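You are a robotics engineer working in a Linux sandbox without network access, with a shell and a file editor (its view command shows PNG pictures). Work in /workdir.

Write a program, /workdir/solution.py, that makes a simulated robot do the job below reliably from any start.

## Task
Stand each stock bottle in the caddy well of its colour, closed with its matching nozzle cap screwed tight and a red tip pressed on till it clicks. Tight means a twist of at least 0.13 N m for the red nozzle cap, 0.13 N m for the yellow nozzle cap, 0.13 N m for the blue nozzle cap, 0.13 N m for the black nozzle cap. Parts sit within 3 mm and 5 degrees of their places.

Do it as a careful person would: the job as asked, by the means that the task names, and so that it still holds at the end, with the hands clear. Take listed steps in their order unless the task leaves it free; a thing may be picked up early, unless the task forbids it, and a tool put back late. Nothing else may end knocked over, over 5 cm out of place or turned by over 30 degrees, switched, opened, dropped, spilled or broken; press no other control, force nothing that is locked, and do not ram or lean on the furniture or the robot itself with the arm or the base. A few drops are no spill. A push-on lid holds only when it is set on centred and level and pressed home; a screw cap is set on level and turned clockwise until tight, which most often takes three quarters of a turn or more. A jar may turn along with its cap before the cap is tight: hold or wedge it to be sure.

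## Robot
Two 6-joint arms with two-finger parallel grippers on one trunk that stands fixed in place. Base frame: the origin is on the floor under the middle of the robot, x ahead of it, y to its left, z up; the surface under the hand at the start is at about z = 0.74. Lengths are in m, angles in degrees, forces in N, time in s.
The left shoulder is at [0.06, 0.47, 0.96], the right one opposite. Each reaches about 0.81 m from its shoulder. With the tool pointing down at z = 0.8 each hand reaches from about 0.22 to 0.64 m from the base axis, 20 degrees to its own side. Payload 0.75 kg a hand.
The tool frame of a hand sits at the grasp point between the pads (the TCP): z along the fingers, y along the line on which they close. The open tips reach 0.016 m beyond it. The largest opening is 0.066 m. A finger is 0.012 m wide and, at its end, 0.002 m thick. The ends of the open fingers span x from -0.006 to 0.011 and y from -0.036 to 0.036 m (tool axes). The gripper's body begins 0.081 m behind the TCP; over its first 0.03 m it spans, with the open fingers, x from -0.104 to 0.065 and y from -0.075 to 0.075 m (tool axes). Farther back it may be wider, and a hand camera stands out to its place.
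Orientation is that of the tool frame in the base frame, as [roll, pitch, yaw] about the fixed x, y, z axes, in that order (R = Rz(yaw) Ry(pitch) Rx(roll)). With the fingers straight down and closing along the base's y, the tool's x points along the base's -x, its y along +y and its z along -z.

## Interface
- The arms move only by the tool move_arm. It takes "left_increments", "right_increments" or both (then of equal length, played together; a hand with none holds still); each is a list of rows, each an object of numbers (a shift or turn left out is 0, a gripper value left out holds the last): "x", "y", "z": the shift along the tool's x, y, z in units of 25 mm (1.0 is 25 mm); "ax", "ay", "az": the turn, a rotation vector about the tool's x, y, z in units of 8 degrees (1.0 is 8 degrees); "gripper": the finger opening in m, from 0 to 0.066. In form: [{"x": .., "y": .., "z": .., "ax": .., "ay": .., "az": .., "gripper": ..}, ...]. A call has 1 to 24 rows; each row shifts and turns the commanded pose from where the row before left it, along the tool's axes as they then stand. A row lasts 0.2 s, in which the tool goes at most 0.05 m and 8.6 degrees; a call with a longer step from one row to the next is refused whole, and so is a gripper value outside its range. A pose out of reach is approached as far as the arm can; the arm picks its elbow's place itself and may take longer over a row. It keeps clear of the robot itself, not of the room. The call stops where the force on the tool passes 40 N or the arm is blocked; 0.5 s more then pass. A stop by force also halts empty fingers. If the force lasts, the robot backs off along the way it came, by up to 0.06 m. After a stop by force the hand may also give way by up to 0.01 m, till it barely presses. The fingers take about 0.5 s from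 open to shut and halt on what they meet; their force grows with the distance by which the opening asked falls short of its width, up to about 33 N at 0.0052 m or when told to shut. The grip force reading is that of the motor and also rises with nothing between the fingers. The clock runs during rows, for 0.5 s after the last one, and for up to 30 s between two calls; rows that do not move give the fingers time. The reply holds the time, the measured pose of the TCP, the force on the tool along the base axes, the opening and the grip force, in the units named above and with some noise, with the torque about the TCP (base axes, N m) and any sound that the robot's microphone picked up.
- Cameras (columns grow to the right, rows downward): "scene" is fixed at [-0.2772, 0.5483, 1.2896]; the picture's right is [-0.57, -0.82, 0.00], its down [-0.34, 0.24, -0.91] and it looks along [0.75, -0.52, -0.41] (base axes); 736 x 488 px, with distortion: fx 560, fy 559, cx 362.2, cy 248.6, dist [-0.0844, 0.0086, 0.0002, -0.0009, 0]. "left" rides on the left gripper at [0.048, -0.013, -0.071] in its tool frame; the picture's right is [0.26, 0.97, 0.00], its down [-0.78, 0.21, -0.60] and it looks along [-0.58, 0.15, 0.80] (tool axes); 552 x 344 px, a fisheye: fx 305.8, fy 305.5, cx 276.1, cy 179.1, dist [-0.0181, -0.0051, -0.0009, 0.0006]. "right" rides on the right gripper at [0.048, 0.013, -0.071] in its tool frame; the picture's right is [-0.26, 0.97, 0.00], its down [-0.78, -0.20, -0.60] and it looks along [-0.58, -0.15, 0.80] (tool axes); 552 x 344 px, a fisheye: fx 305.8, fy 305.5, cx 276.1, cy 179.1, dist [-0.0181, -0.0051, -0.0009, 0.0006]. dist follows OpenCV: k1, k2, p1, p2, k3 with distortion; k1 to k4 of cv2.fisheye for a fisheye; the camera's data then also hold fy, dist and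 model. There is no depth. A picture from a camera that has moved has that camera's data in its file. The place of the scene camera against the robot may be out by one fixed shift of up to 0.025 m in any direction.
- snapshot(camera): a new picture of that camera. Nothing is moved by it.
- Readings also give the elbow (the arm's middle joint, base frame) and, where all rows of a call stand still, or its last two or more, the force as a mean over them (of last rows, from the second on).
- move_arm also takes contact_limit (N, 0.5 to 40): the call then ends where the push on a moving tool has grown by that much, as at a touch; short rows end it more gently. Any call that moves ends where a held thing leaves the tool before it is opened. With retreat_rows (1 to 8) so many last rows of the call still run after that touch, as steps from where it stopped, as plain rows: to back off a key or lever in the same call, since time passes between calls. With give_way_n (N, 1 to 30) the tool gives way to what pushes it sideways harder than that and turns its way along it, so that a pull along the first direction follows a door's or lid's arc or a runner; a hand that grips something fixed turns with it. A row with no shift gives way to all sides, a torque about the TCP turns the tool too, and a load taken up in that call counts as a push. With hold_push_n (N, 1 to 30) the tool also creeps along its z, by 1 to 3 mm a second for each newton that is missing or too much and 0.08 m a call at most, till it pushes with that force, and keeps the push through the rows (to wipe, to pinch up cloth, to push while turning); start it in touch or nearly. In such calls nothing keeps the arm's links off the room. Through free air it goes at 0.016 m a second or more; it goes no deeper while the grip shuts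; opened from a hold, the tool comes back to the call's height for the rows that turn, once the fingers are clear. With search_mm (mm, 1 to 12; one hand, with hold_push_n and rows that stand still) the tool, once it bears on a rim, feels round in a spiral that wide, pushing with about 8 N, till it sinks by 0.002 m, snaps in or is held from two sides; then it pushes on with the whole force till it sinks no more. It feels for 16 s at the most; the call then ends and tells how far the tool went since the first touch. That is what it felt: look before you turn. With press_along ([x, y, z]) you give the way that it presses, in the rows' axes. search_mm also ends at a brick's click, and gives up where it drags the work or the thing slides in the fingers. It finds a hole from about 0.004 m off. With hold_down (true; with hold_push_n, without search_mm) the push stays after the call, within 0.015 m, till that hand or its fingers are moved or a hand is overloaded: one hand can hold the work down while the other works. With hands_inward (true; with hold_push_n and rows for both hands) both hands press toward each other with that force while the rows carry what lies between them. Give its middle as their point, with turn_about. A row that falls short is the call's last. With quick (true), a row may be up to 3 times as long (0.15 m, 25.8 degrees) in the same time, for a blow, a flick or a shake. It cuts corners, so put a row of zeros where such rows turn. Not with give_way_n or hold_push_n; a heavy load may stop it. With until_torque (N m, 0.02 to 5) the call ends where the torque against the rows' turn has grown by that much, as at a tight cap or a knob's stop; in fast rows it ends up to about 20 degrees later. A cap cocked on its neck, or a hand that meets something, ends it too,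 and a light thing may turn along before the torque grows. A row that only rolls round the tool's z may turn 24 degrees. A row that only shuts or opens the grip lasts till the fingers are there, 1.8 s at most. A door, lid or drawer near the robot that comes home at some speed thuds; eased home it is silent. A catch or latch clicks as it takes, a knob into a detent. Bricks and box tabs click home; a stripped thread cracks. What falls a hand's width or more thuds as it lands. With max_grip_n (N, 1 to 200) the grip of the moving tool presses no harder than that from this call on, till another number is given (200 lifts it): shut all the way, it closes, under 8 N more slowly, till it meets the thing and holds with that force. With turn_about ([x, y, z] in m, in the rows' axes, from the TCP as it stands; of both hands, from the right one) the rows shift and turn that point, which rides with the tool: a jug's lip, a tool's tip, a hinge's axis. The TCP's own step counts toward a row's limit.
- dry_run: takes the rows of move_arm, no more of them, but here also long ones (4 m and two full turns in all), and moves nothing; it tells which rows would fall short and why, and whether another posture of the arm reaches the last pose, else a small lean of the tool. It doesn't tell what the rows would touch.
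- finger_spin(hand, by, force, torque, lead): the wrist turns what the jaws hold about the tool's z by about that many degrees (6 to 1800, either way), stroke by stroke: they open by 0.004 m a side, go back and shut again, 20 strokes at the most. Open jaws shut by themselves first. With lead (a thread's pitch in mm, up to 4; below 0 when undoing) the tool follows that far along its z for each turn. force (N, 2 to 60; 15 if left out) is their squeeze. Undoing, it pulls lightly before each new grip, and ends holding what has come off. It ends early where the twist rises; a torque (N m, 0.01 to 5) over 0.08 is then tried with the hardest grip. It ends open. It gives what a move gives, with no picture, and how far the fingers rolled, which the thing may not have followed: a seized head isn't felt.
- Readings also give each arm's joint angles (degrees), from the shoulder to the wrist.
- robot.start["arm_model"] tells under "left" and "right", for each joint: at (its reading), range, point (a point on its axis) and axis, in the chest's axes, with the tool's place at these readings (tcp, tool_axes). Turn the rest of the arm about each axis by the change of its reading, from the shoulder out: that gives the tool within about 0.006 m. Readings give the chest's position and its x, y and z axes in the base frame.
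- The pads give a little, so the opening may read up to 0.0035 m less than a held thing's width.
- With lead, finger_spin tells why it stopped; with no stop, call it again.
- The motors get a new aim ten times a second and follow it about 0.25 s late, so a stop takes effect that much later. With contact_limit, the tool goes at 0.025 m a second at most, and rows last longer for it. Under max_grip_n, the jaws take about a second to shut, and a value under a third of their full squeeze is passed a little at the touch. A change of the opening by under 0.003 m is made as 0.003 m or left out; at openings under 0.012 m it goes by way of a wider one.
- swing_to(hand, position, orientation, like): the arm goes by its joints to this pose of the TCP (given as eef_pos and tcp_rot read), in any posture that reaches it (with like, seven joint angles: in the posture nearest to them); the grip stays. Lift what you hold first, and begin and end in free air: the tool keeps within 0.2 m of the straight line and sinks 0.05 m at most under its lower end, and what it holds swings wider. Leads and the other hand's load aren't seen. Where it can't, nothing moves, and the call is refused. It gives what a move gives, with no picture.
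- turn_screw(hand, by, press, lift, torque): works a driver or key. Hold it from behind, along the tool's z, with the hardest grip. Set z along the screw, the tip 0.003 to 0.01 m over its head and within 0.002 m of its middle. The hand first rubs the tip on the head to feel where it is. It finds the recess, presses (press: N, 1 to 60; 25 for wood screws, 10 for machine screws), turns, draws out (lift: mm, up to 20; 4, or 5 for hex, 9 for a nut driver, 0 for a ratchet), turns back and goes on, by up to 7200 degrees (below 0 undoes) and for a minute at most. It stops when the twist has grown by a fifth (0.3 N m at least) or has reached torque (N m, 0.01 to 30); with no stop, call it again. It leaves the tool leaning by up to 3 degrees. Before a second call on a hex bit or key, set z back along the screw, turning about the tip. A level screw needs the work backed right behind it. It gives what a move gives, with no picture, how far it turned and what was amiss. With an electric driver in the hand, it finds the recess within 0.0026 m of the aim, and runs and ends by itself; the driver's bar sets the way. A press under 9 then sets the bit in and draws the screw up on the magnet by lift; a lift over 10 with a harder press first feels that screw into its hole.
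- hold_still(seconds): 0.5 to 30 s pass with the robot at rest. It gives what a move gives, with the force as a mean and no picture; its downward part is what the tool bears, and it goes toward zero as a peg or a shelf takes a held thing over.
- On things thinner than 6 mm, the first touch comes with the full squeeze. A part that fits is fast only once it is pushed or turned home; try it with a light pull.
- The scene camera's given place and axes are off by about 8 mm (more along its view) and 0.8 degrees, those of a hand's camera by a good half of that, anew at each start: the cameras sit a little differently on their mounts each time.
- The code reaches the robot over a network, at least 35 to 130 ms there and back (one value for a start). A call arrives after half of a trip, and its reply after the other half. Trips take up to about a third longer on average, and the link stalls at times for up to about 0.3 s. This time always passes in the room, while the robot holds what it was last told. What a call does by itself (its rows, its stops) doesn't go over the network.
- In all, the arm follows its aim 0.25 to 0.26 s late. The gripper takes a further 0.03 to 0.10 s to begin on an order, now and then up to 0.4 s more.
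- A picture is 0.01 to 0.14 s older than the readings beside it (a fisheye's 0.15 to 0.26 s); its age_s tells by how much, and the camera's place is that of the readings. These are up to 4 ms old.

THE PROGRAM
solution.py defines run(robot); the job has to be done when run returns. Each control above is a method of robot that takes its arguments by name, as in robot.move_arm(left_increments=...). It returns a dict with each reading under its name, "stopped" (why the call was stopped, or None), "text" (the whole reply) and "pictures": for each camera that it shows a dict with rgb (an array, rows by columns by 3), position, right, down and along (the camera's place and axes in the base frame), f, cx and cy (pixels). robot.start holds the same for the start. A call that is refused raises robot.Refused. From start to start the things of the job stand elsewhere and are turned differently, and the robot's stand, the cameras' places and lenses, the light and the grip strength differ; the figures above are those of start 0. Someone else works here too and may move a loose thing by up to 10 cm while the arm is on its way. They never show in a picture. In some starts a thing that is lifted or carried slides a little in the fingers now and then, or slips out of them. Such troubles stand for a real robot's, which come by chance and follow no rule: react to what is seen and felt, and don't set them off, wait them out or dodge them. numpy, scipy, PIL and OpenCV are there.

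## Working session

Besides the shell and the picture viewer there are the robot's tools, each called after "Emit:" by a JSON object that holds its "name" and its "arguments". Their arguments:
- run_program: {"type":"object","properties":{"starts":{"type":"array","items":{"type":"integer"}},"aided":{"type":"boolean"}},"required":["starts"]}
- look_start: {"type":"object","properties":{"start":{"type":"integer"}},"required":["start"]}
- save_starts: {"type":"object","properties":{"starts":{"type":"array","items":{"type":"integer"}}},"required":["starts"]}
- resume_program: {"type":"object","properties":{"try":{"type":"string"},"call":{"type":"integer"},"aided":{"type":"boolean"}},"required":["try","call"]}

Start 0 reads:
t: 0.0
left_eef_pos: [0.332, 0.1226, 1.0408]
left_tcp_rot: [178.9, -0.8, 179.8]
left_contact_force: [0.4, -0.3, 0.4]
left_torque: [0.0, -0.03, 0.01]
left_opening: 0.066
left_gripper_force: 0.0
left_joint angles: [52.0, 17.3, 0.0, 70.4, 0.0, 93.6, 51.7]
left_elbow: [0.15, 0.355, 1.2291]
right_eef_pos: [0.3038, -0.1821, 1.0663]
right_tcp_rot: [-179.1, -0.7, -179.8]
right_contact_force: [0.4, 0.2, -0.5]
right_torque: [0.02, 0.01, -0.02]
right_opening: 0.066
right_gripper_force: 0.0
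right_joint angles: [49.8, 4.3, 0.0, 83.6, 0.0, 93.4, 49.5]
right_elbow: [0.1131, -0.4078, 1.255]
chest position: [0.0, 0.0, 0.9599]
chest axes: [[1.0, 0.0, 0.0], [0.0, 1.0, 0.0], [0.0, 0.0, 1.0]]
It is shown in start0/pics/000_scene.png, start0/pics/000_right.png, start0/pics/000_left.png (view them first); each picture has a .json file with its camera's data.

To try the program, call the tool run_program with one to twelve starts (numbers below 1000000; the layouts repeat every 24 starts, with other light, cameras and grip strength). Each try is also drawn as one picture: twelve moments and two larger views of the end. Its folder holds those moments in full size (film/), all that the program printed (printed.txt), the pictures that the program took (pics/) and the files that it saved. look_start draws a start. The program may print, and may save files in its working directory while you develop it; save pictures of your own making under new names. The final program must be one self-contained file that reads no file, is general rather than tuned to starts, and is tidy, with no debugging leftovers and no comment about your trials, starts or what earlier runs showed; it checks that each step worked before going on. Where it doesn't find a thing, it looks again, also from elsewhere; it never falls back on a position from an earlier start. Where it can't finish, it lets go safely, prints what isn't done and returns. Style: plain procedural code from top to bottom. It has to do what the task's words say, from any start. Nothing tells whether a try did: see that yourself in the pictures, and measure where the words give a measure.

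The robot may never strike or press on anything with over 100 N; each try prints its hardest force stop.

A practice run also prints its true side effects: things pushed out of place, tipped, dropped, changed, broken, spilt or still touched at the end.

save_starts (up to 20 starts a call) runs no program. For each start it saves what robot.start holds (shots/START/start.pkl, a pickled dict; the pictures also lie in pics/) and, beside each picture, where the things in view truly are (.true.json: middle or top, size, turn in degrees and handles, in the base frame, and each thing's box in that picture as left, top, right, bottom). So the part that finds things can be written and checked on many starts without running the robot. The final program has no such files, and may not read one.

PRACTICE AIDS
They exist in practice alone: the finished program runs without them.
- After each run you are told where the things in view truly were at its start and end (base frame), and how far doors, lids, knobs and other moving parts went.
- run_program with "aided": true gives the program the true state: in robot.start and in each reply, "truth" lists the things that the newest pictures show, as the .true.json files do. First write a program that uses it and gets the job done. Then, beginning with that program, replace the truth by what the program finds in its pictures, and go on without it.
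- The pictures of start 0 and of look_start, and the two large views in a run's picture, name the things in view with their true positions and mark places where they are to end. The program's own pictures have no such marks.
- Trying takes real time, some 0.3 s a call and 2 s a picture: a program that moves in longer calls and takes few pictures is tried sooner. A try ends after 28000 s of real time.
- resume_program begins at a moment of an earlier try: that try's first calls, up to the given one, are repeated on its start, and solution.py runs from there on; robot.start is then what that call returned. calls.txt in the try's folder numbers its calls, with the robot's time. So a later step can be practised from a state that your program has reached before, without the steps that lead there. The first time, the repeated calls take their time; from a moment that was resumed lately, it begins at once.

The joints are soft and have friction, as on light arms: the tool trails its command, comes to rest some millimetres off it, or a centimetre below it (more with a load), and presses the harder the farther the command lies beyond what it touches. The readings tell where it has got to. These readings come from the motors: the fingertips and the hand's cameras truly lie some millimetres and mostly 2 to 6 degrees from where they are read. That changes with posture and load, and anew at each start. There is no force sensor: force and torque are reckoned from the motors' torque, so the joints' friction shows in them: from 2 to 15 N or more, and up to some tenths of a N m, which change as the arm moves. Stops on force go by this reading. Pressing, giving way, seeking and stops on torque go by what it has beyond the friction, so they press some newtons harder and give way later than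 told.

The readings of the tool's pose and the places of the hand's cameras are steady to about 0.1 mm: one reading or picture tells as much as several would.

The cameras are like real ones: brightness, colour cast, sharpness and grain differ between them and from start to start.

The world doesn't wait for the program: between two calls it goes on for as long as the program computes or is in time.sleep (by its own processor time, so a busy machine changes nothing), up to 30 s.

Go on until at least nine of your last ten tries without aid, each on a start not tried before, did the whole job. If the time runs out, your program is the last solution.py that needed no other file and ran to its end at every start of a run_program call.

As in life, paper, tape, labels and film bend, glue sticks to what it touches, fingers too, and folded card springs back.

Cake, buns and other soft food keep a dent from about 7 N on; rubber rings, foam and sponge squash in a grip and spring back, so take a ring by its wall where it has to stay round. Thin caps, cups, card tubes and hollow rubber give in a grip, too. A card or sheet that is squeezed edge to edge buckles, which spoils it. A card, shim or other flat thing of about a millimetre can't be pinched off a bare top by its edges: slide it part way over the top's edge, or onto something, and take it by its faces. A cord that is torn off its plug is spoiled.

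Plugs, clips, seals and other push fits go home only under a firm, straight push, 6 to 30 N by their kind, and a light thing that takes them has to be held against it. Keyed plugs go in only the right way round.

```bash
cd /workdir; ls -laR . | head -50; for f in start0/pics/*.json; do echo $f; cat $f; echo; done; nproc; free -g; python3 -c "import cv2, numpy, scipy; print(cv2.__version__, numpy.__version__, scipy.__version__)"
```

```text
.:
total 16
drwxr-xr-x  4 agent agent 4096 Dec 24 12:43 .
drwxr-xr-x 22 root  root  4096 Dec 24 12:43 ..
drwxr-xr-x  2 agent agent 4096 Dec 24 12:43 pics
drwxr-xr-x  3 agent agent 4096 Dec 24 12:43 start0

./pics:
total 8
drwxr-xr-x 2 agent agent 4096 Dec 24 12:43 .
drwxr-xr-x 4 agent agent 4096 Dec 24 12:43 ..

./start0:
total 12
drwxr-xr-x 3 agent agent 4096 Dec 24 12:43 .
drwxr-xr-x 4 agent agent 4096 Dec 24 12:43 ..
drwxr-xr-x 2 agent agent 4096 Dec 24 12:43 pics

./start0/pics:
total 1140
drwxr-xr-x 2 agent agent   4096 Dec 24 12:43 .
drwxr-xr-x 3 agent agent   4096 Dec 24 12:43 ..
-rw-r--r-- 1 agent agent    276 Jan  1  1970 000_left.json
-rw-r--r-- 1 agent agent 304557 Jan  1  1970 000_left.png
-rw-r--r-- 1 agent agent    277 Jan  1  1970 000_right.json
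-rw-r--r-- 1 agent agent 301332 Jan  1  1970 000_right.png
-rw-r--r-- 1 agent agent    278 Jan  1  1970 000_scene.json
-rw-r--r-- 1 agent agent 533962 Jan  1  1970 000_scene.png
start0/pics/000_left.json
{"position": [0.2851, 0.1076, 1.1115], "right": [-0.2523, 0.9674, 0.0216], "down": [0.7846, 0.1915, 0.5898], "along": [0.5664, 0.1658, -0.8073], "f": 305.8, "cx": 276.1, "cy": 179.1, "fy": 305.5, "dist": [-0.0181, -0.0051, -0.0009, 0.0006], "model": "fisheye", "age_s": 0.172}
start0/pics/000_right.json
{"position": [0.2563, -0.1684, 1.1386], "right": [0.2516, 0.9677, -0.0186], "down": [0.7839, -0.1925, 0.5902], "along": [0.5675, -0.163, -0.807], "f": 305.8, "cx": 276.1, "cy": 179.1, "fy": 305.5, "dist": [-0.0181, -0.0051, -0.0009, 0.0006], "model": "fisheye", "age_s": 0.206}
start0/pics/000_scene.json
{"position": [-0.2772, 0.5483, 1.2896], "right": [-0.5732, -0.8194, 0.0], "down": [-0.3385, 0.2368, -0.9107], "along": [0.7462, -0.522, -0.4131], "f": 560.0, "cx": 362.2, "cy": 248.6, "fy": 559.0, "dist": [-0.0844, 0.0086, 0.0002, -0.0009, 0], "model": "radial", "age_s": 0.105}
2
               total        used        free      shared  buff/cache   available
Mem:               3           0           3           0           0           3
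Swap:              0           0           0
4.12.0 2.3.5 1.16.1
```

View /workdir/start0/pics/000_scene.png

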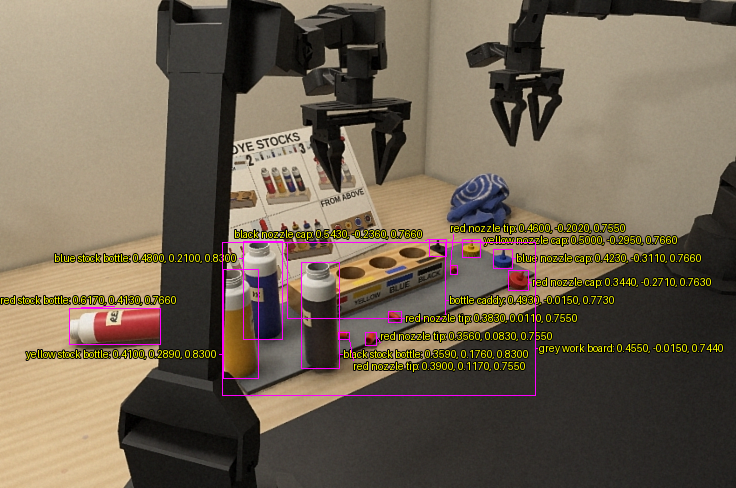

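View /workdir/start0/pics/000_right.png

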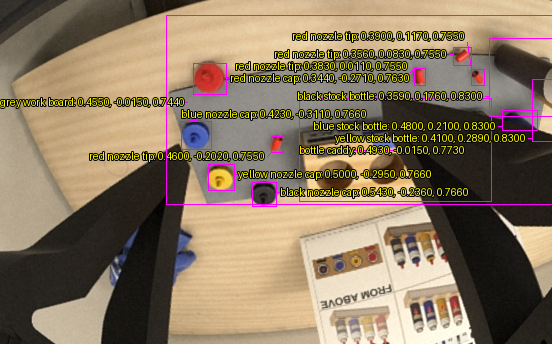

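View /workdir/start0/pics/000_left.png

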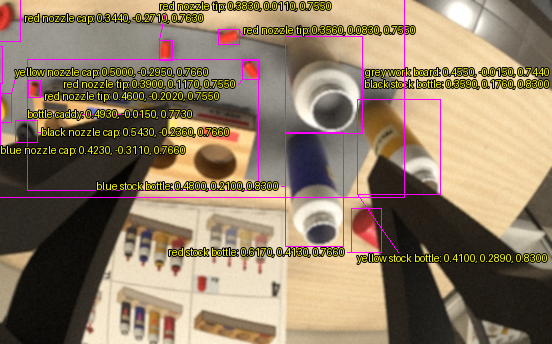

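Emit:
{"name": "save_starts", "arguments": {"starts": [0,1,2,3,4,5,6,7,8,9,10,11,12,13,14,15,16,17,18,19]}}

```text
shots/0: start.pkl, pics/000_scene.true.json, pics/000_right.true.json, pics/000_left.true.json
shots/1: start.pkl, pics/000_scene.true.json, pics/000_right.true.json, pics/000_left.true.json
shots/2: start.pkl, pics/000_scene.true.json, pics/000_right.true.json, pics/000_left.true.json
shots/3: start.pkl, pics/000_scene.true.json, pics/000_right.true.json, pics/000_left.true.json
shots/4: start.pkl, pics/000_scene.true.json, pics/000_right.true.json, pics/000_left.true.json
shots/5: start.pkl, pics/000_scene.true.json, pics/000_right.true.json, pics/000_left.true.json
shots/6: start.pkl, pics/000_scene.true.json, pics/000_right.true.json, pics/000_left.true.json
shots/7: start.pkl, pics/000_scene.true.json, pics/000_right.true.json, pics/000_left.true.json
shots/8: start.pkl, pics/000_scene.true.json, pics/000_right.true.json, pics/000_left.true.json
shots/9: start.pkl, pics/000_scene.true.json, pics/000_right.true.json, pics/000_left.true.json
shots/10: start.pkl, pics/000_scene.true.json, pics/000_right.true.json, pics/000_left.true.json
shots/11: start.pkl, pics/000_scene.true.json, pics/000_right.true.json, pics/000_left.true.json
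shots/12: start.pkl, pics/000_scene.true.json, pics/000_right.true.json, pics/000_left.true.json
shots/13: start.pkl, pics/000_scene.true.json, pics/000_right.true.json, pics/000_left.true.json
shots/14: start.pkl, pics/000_scene.true.json, pics/000_right.true.json, pics/000_left.true.json
shots/15: start.pkl, pics/000_scene.true.json, pics/000_right.true.json, pics/000_left.true.json
shots/16: start.pkl, pics/000_scene.true.json, pics/000_right.true.json, pics/000_left.true.json
shots/17: start.pkl, pics/000_scene.true.json, pics/000_right.true.json, pics/000_left.true.json
shots/18: start.pkl, pics/000_scene.true.json, pics/000_right.true.json, pics/000_left.true.json
shots/19: start.pkl, pics/000_scene.true.json, pics/000_right.true.json, pics/000_left.true.json
```

Emit:
{"name": "save_starts", "arguments": {"starts": [20,21,22,23,24,25,26,27,28,29,30,31,32,33,34,35,36,37,38,39]}}

```text
shots/20: start.pkl, pics/000_scene.true.json, pics/000_right.true.json, pics/000_left.true.json
shots/21: start.pkl, pics/000_scene.true.json, pics/000_right.true.json, pics/000_left.true.json
shots/22: start.pkl, pics/000_scene.true.json, pics/000_right.true.json, pics/000_left.true.json
shots/23: start.pkl, pics/000_scene.true.json, pics/000_right.true.json, pics/000_left.true.json
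shots/24: start.pkl, pics/000_scene.true.json, pics/000_right.true.json, pics/000_left.true.json
shots/25: start.pkl, pics/000_scene.true.json, pics/000_right.true.json, pics/000_left.true.json
shots/26: start.pkl, pics/000_scene.true.json, pics/000_right.true.json, pics/000_left.true.json
shots/27: start.pkl, pics/000_scene.true.json, pics/000_right.true.json, pics/000_left.true.json
shots/28: start.pkl, pics/000_scene.true.json, pics/000_right.true.json, pics/000_left.true.json
shots/29: start.pkl, pics/000_scene.true.json, pics/000_right.true.json, pics/000_left.true.json
shots/30: start.pkl, pics/000_scene.true.json, pics/000_right.true.json, pics/000_left.true.json
shots/31: start.pkl, pics/000_scene.true.json, pics/000_right.true.json, pics/000_left.true.json
shots/32: start.pkl, pics/000_scene.true.json, pics/000_right.true.json, pics/000_left.true.json
shots/33: start.pkl, pics/000_scene.true.json, pics/000_right.true.json, pics/000_left.true.json
shots/34: start.pkl, pics/000_scene.true.json, pics/000_right.true.json, pics/000_left.true.json
shots/35: start.pkl, pics/000_scene.true.json, pics/000_right.true.json, pics/000_left.true.json
shots/36: start.pkl, pics/000_scene.true.json, pics/000_right.true.json, pics/000_left.true.json
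shots/37: start.pkl, pics/000_scene.true.json, pics/000_right.true.json, pics/000_left.true.json
shots/38: start.pkl, pics/000_scene.true.json, pics/000_right.true.json, pics/000_left.true.json
shots/39: start.pkl, pics/000_scene.true.json, pics/000_right.true.json, pics/000_left.true.json
```

```bash
cd /workdir; ls -R shots/0; cat shots/0/pics/000_scene.true.json; echo; python3 -c "
import pickle
s=pickle.load(open('shots/0/start.pkl','rb'))
for k,v in s.items():
    if k=='pictures':
        for c,p in v.items():
            print(c,{kk:(vv.shape if kk=='rgb' else vv) for kk,vv in p.items()})
    else: print(k,':',v)
"; pip list 2>/dev/null
```

```text
shots/0:
pics
start.pkl

shots/0/pics:
000_left.json
000_left.png
000_left.true.json
000_right.json
000_right.png
000_right.true.json
000_scene.json
000_scene.png
000_scene.true.json
{"time_s": 0.0, "things": [{"name": "bottle caddy", "centre": [0.493, -0.015, 0.773], "size": [0.304, 0.088, 0.048], "yaw": -90.0, "tilt": 0, "foot_top_z": [0.749, 0.797], "box": [287, 242, 445, 318]}, {"name": "red stock bottle", "centre": [0.617, 0.413, 0.766], "size": [0.051, 0.051, 0.162], "yaw": -27.0, "tilt": 90, "foot_top_z": [0.735, 0.796], "box": [69, 308, 160, 344]}, {"name": "yellow stock bottle", "centre": [0.41, 0.289, 0.83], "size": [0.051, 0.051, 0.162], "yaw": 9.0, "tilt": 0, "foot_top_z": [0.749, 0.91], "box": [223, 269, 258, 378]}, {"name": "blue stock bottle", "centre": [0.48, 0.21, 0.83], "size": [0.051, 0.051, 0.162], "yaw": 177.0, "tilt": 0, "foot_top_z": [0.749, 0.91], "box": [243, 241, 282, 339]}, {"name": "black stock bottle", "centre": [0.359, 0.176, 0.83], "size": [0.051, 0.051, 0.162], "yaw": 140.0, "tilt": 0, "foot_top_z": [0.749, 0.91], "box": [301, 262, 339, 368]}, {"name": "red nozzle cap", "centre": [0.344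, -0.271, 0.763], "size": [0.039, 0.038, 0.034], "yaw": -27.0, "tilt": 21, "foot_top_z": [0.738, 0.788], "box": [508, 270, 528, 290]}, {"name": "red nozzle tip", "centre": [0.356, 0.083, 0.755], "size": [0.014, 0.014, 0.02], "yaw": -148.0, "tilt": 90, "foot_top_z": [0.746, 0.764], "box": [365, 332, 376, 345]}, {"name": "yellow nozzle cap", "centre": [0.5, -0.295, 0.766], "size": [0.039, 0.038, 0.034], "yaw": 90.0, "tilt": 0, "foot_top_z": [0.749, 0.783], "box": [462, 239, 480, 257]}, {"name": "red nozzle tip", "centre": [0.383, 0.011, 0.755], "size": [0.014, 0.014, 0.02], "yaw": 106.0, "tilt": 93, "foot_top_z": [0.746, 0.764], "box": [388, 311, 401, 322]}, {"name": "blue nozzle cap", "centre": [0.423, -0.311, 0.766], "size": [0.039, 0.038, 0.034], "yaw": -114.0, "tilt": 0, "foot_top_z": [0.749, 0.783], "box": [493, 249, 512, 268]}, {"name": "red nozzle tip", "centre": [0.39, 0.117, 0.755], "size": [0.014, 0.014, 0.02], "yaw": -36.0, "tilt": 93, "foot_top_z": [0.746, 0.764], "box": [338, 332, 349, 339]}, {"name": "black nozzle cap", "centre": [0.543, -0.236, 0.766], "size": [0.039, 0.038, 0.034], "yaw": -29.0, "tilt": 0, "foot_top_z": [0.749, 0.783], "box": [429, 239, 446, 256]}, {"name": "red nozzle tip", "centre": [0.46, -0.202, 0.755], "size": [0.014, 0.014, 0.02], "yaw": 52.0, "tilt": 93, "foot_top_z": [0.746, 0.764], "box": [450, 265, 457, 274]}, {"name": "grey work board", "centre": [0.455, -0.015, 0.744], "size": [0.64, 0.2, 0.009], "yaw": -90.0, "tilt": 0, "foot_top_z": [0.74, 0.749], "box": [222, 242, 535, 395]}]}
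stopped : None
text : t: 0.0
left_eef_pos: [0.332, 0.1226, 1.0408]
left_tcp_rot: [178.9, -0.8, 179.8]
left_contact_force: [0.4, -0.3, 0.4]
left_torque: [0.0, -0.03, 0.01]
left_opening: 0.066
left_gripper_force: 0.0
left_joint angles: [52.0, 17.3, 0.0, 70.4, 0.0, 93.6, 51.7]
left_elbow: [0.15, 0.355, 1.2291]
right_eef_pos: [0.3038, -0.1821, 1.0663]
right_tcp_rot: [-179.1, -0.7, -179.8]
right_contact_force: [0.4, 0.2, -0.5]
right_torque: [0.02, 0.01, -0.02]
right_opening: 0.066
right_gripper_force: 0.0
right_joint angles: [49.8, 4.3, 0.0, 83.6, 0.0, 93.4, 49.5]
right_elbow: [0.1131, -0.4078, 1.255]
chest position: [0.0, 0.0, 0.9599]
chest axes: [[1.0, 0.0, 0.0], [0.0, 1.0, 0.0], [0.0, 0.0, 1.0]]
t : 0.0
left_eef_pos : [0.332, 0.1226, 1.0408]
left_tcp_rot : [178.9, -0.8, 179.8]
left_contact_force : [0.4, -0.3, 0.4]
left_torque : [0.0, -0.03, 0.01]
left_opening : 0.066
left_gripper_force : 0.0
left_joint angles : [52.0, 17.3, 0.0, 70.4, 0.0, 93.6, 51.7]
left_elbow : [0.15, 0.355, 1.2291]
right_eef_pos : [0.3038, -0.1821, 1.0663]
right_tcp_rot : [-179.1, -0.7, -179.8]
right_contact_force : [0.4, 0.2, -0.5]
right_torque : [0.02, 0.01, -0.02]
right_opening : 0.066
right_gripper_force : 0.0
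right_joint angles : [49.8, 4.3, 0.0, 83.6, 0.0, 93.4, 49.5]
right_elbow : [0.1131, -0.4078, 1.255]
chest position : [0.0, 0.0, 0.9599]
chest axes : [[1.0, 0.0, 0.0], [0.0, 1.0, 0.0], [0.0, 0.0, 1.0]]
scene {'position': array([-0.2772,  0.5483,  1.2896]), 'right': array([-0.5732, -0.8194,  0.    ]), 'down': array([-0.3385,  0.2368, -0.9107]), 'along': array([ 0.7462, -0.522 , -0.4131]), 'f': 560.0, 'cx': 362.2, 'cy': 248.6, 'fy': 559.0, 'dist': array([-0.0844,  0.0086,  0.0002, -0.0009,  0.    ]), 'model': 'radial', 'age_s': 0.105, 'rgb': (488, 736, 3)}
right {'position': array([ 0.2563, -0.1684,  1.1386]), 'right': array([ 0.2516,  0.9677, -0.0186]), 'down': array([ 0.7839, -0.1925,  0.5902]), 'along': array([ 0.5675, -0.163 , -0.807 ]), 'f': 305.8, 'cx': 276.1, 'cy': 179.1, 'fy': 305.5, 'dist': array([-0.0181, -0.0051, -0.0009,  0.0006]), 'model': 'fisheye', 'age_s': 0.206, 'rgb': (344, 552, 3)}
left {'position': array([0.2851, 0.1076, 1.1115]), 'right': array([-0.2523,  0.9674,  0.0216]), 'down': array([0.7846, 0.1915, 0.5898]), 'along': array([ 0.5664,  0.1658, -0.8073]), 'f': 305.8, 'cx': 276.1, 'cy': 179.1, 'fy': 305.5, 'dist': array([-0.0181, -0.0051, -0.0009,  0.0006]), 'model': 'fisheye', 'age_s': 0.172, 'rgb': (344, 552, 3)}
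arm_model : {'left': {'at': [51.97, 17.3, 0.0, 70.43, 0.0, 93.61, 51.7], 'range': [[-175.0, 175.0], [-104.0, 70.0], [0.0, 0.0], [2.0, 178.0], [-175.0, 175.0], [-105.0, 126.0], [-175.0, 175.0]], 'point': [[0.06, 0.47, -0.048], [0.06, 0.47, 0.0], [0.06, 0.47, 0.0], [0.15, 0.3549, 0.2687], [0.2731, 0.1975, 0.2766], [0.3347, 0.1188, 0.2806], [0.3331, 0.1207, 0.1759]], 'axis': [[0.0, 0.0, -1.0], [0.7877, 0.616, 0.0], [0.0, 0.0, 0.0], [0.7877, 0.616, 0.0], [-0.6156, 0.7871, -0.0396], [0.7877, 0.616, 0.0], [0.0145, -0.0185, 0.9997]], 'slides': [False, False, False, False, False, False, False], 'tcp': [0.3318, 0.1225, 0.0809], 'tool_axes': [[-0.9999, 0.0038, 0.0138], [0.0041, 0.9998, 0.0185], [-0.0137, 0.0185, -0.9997]]}, 'right': {'at': [49.78, 4.26, 0.0, 83.57, -0.03, 93.37, 49.5], 'range': [[-175.0, 175.0], [-104.0, 70.0], [0.0, 0.0], [2.0, 178.0], [-175.0, 175.0], [-105.0, 126.0], [-175.0, 175.0]], 'point': [[0.06, -0.47, -0.0481], [0.06, -0.47, 0.0], [0.06, -0.47, 0.0], [0.1127, -0.4076, 0.2948], [0.2418, -0.255, 0.3023], [0.3063, -0.1787, 0.3061], [0.3049, -0.1804, 0.2014]], 'axis': [[0.0, 0.0, 1.0], [-0.7636, 0.6457, 0.0], [0.0, 0.0, 0.0], [-0.7636, 0.6457, 0.0], [0.6452, 0.763, 0.038], [-0.7636, 0.6457, -0.0006], [-0.013, -0.0163, -0.9998]], 'slides': [False, False, False, False, False, False, False], 'tcp': [0.3038, -0.182, 0.1064], 'tool_axes': [[-0.9999, -0.0041, 0.0123], [-0.0043, 0.9999, -0.0162], [-0.0122, -0.0163, -0.9998]]}}
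```

```bash
cd /workdir; mkdir -p v; cat > mont.py <<'E'
import sys,cv2,numpy as np
def mont(files,cols,out,scale=1.0,crop=None,labels=None):
    ims=[]
    for i,f in enumerate(files):
        im=cv2.imread(f) if isinstance(f,str) else f
        if crop: im=im[crop[1]:crop[3],crop[0]:crop[2]]
        im=cv2.resize(im,None,fx=scale,fy=scale,interpolation=cv2.INTER_AREA if scale<1 else cv2.INTER_CUBIC)
        if labels: cv2.putText(im,str(labels[i]),(4,16),0,0.55,(0,255,0),1,cv2.LINE_AA)
        ims.append(im)
    H=max(i.shape[0] for i in ims);W=max(i.shape[1] for i in ims)
    ims=[cv2.copyMakeBorder(i,0,H-i.shape[0],0,W-i.shape[1],0) for i in ims]
    while len(ims)%cols: ims.append(np.zeros_like(ims[0]))
    cv2.imwrite(out,np.vstack([np.hstack(ims[i:i+cols]) for i in range(0,len(ims),cols)]))
E
python3 -c "
from mont import *
mont([f'shots/{i}/pics/000_scene.png' for i in range(12)],3,'v/a.png',0.9,labels=list(range(12)))
mont([f'shots/{i}/pics/000_scene.png' for i in range(12,24)],3,'v/b.png',0.9,labels=list(range(12,24)))
"
```

```text
(no output)
```

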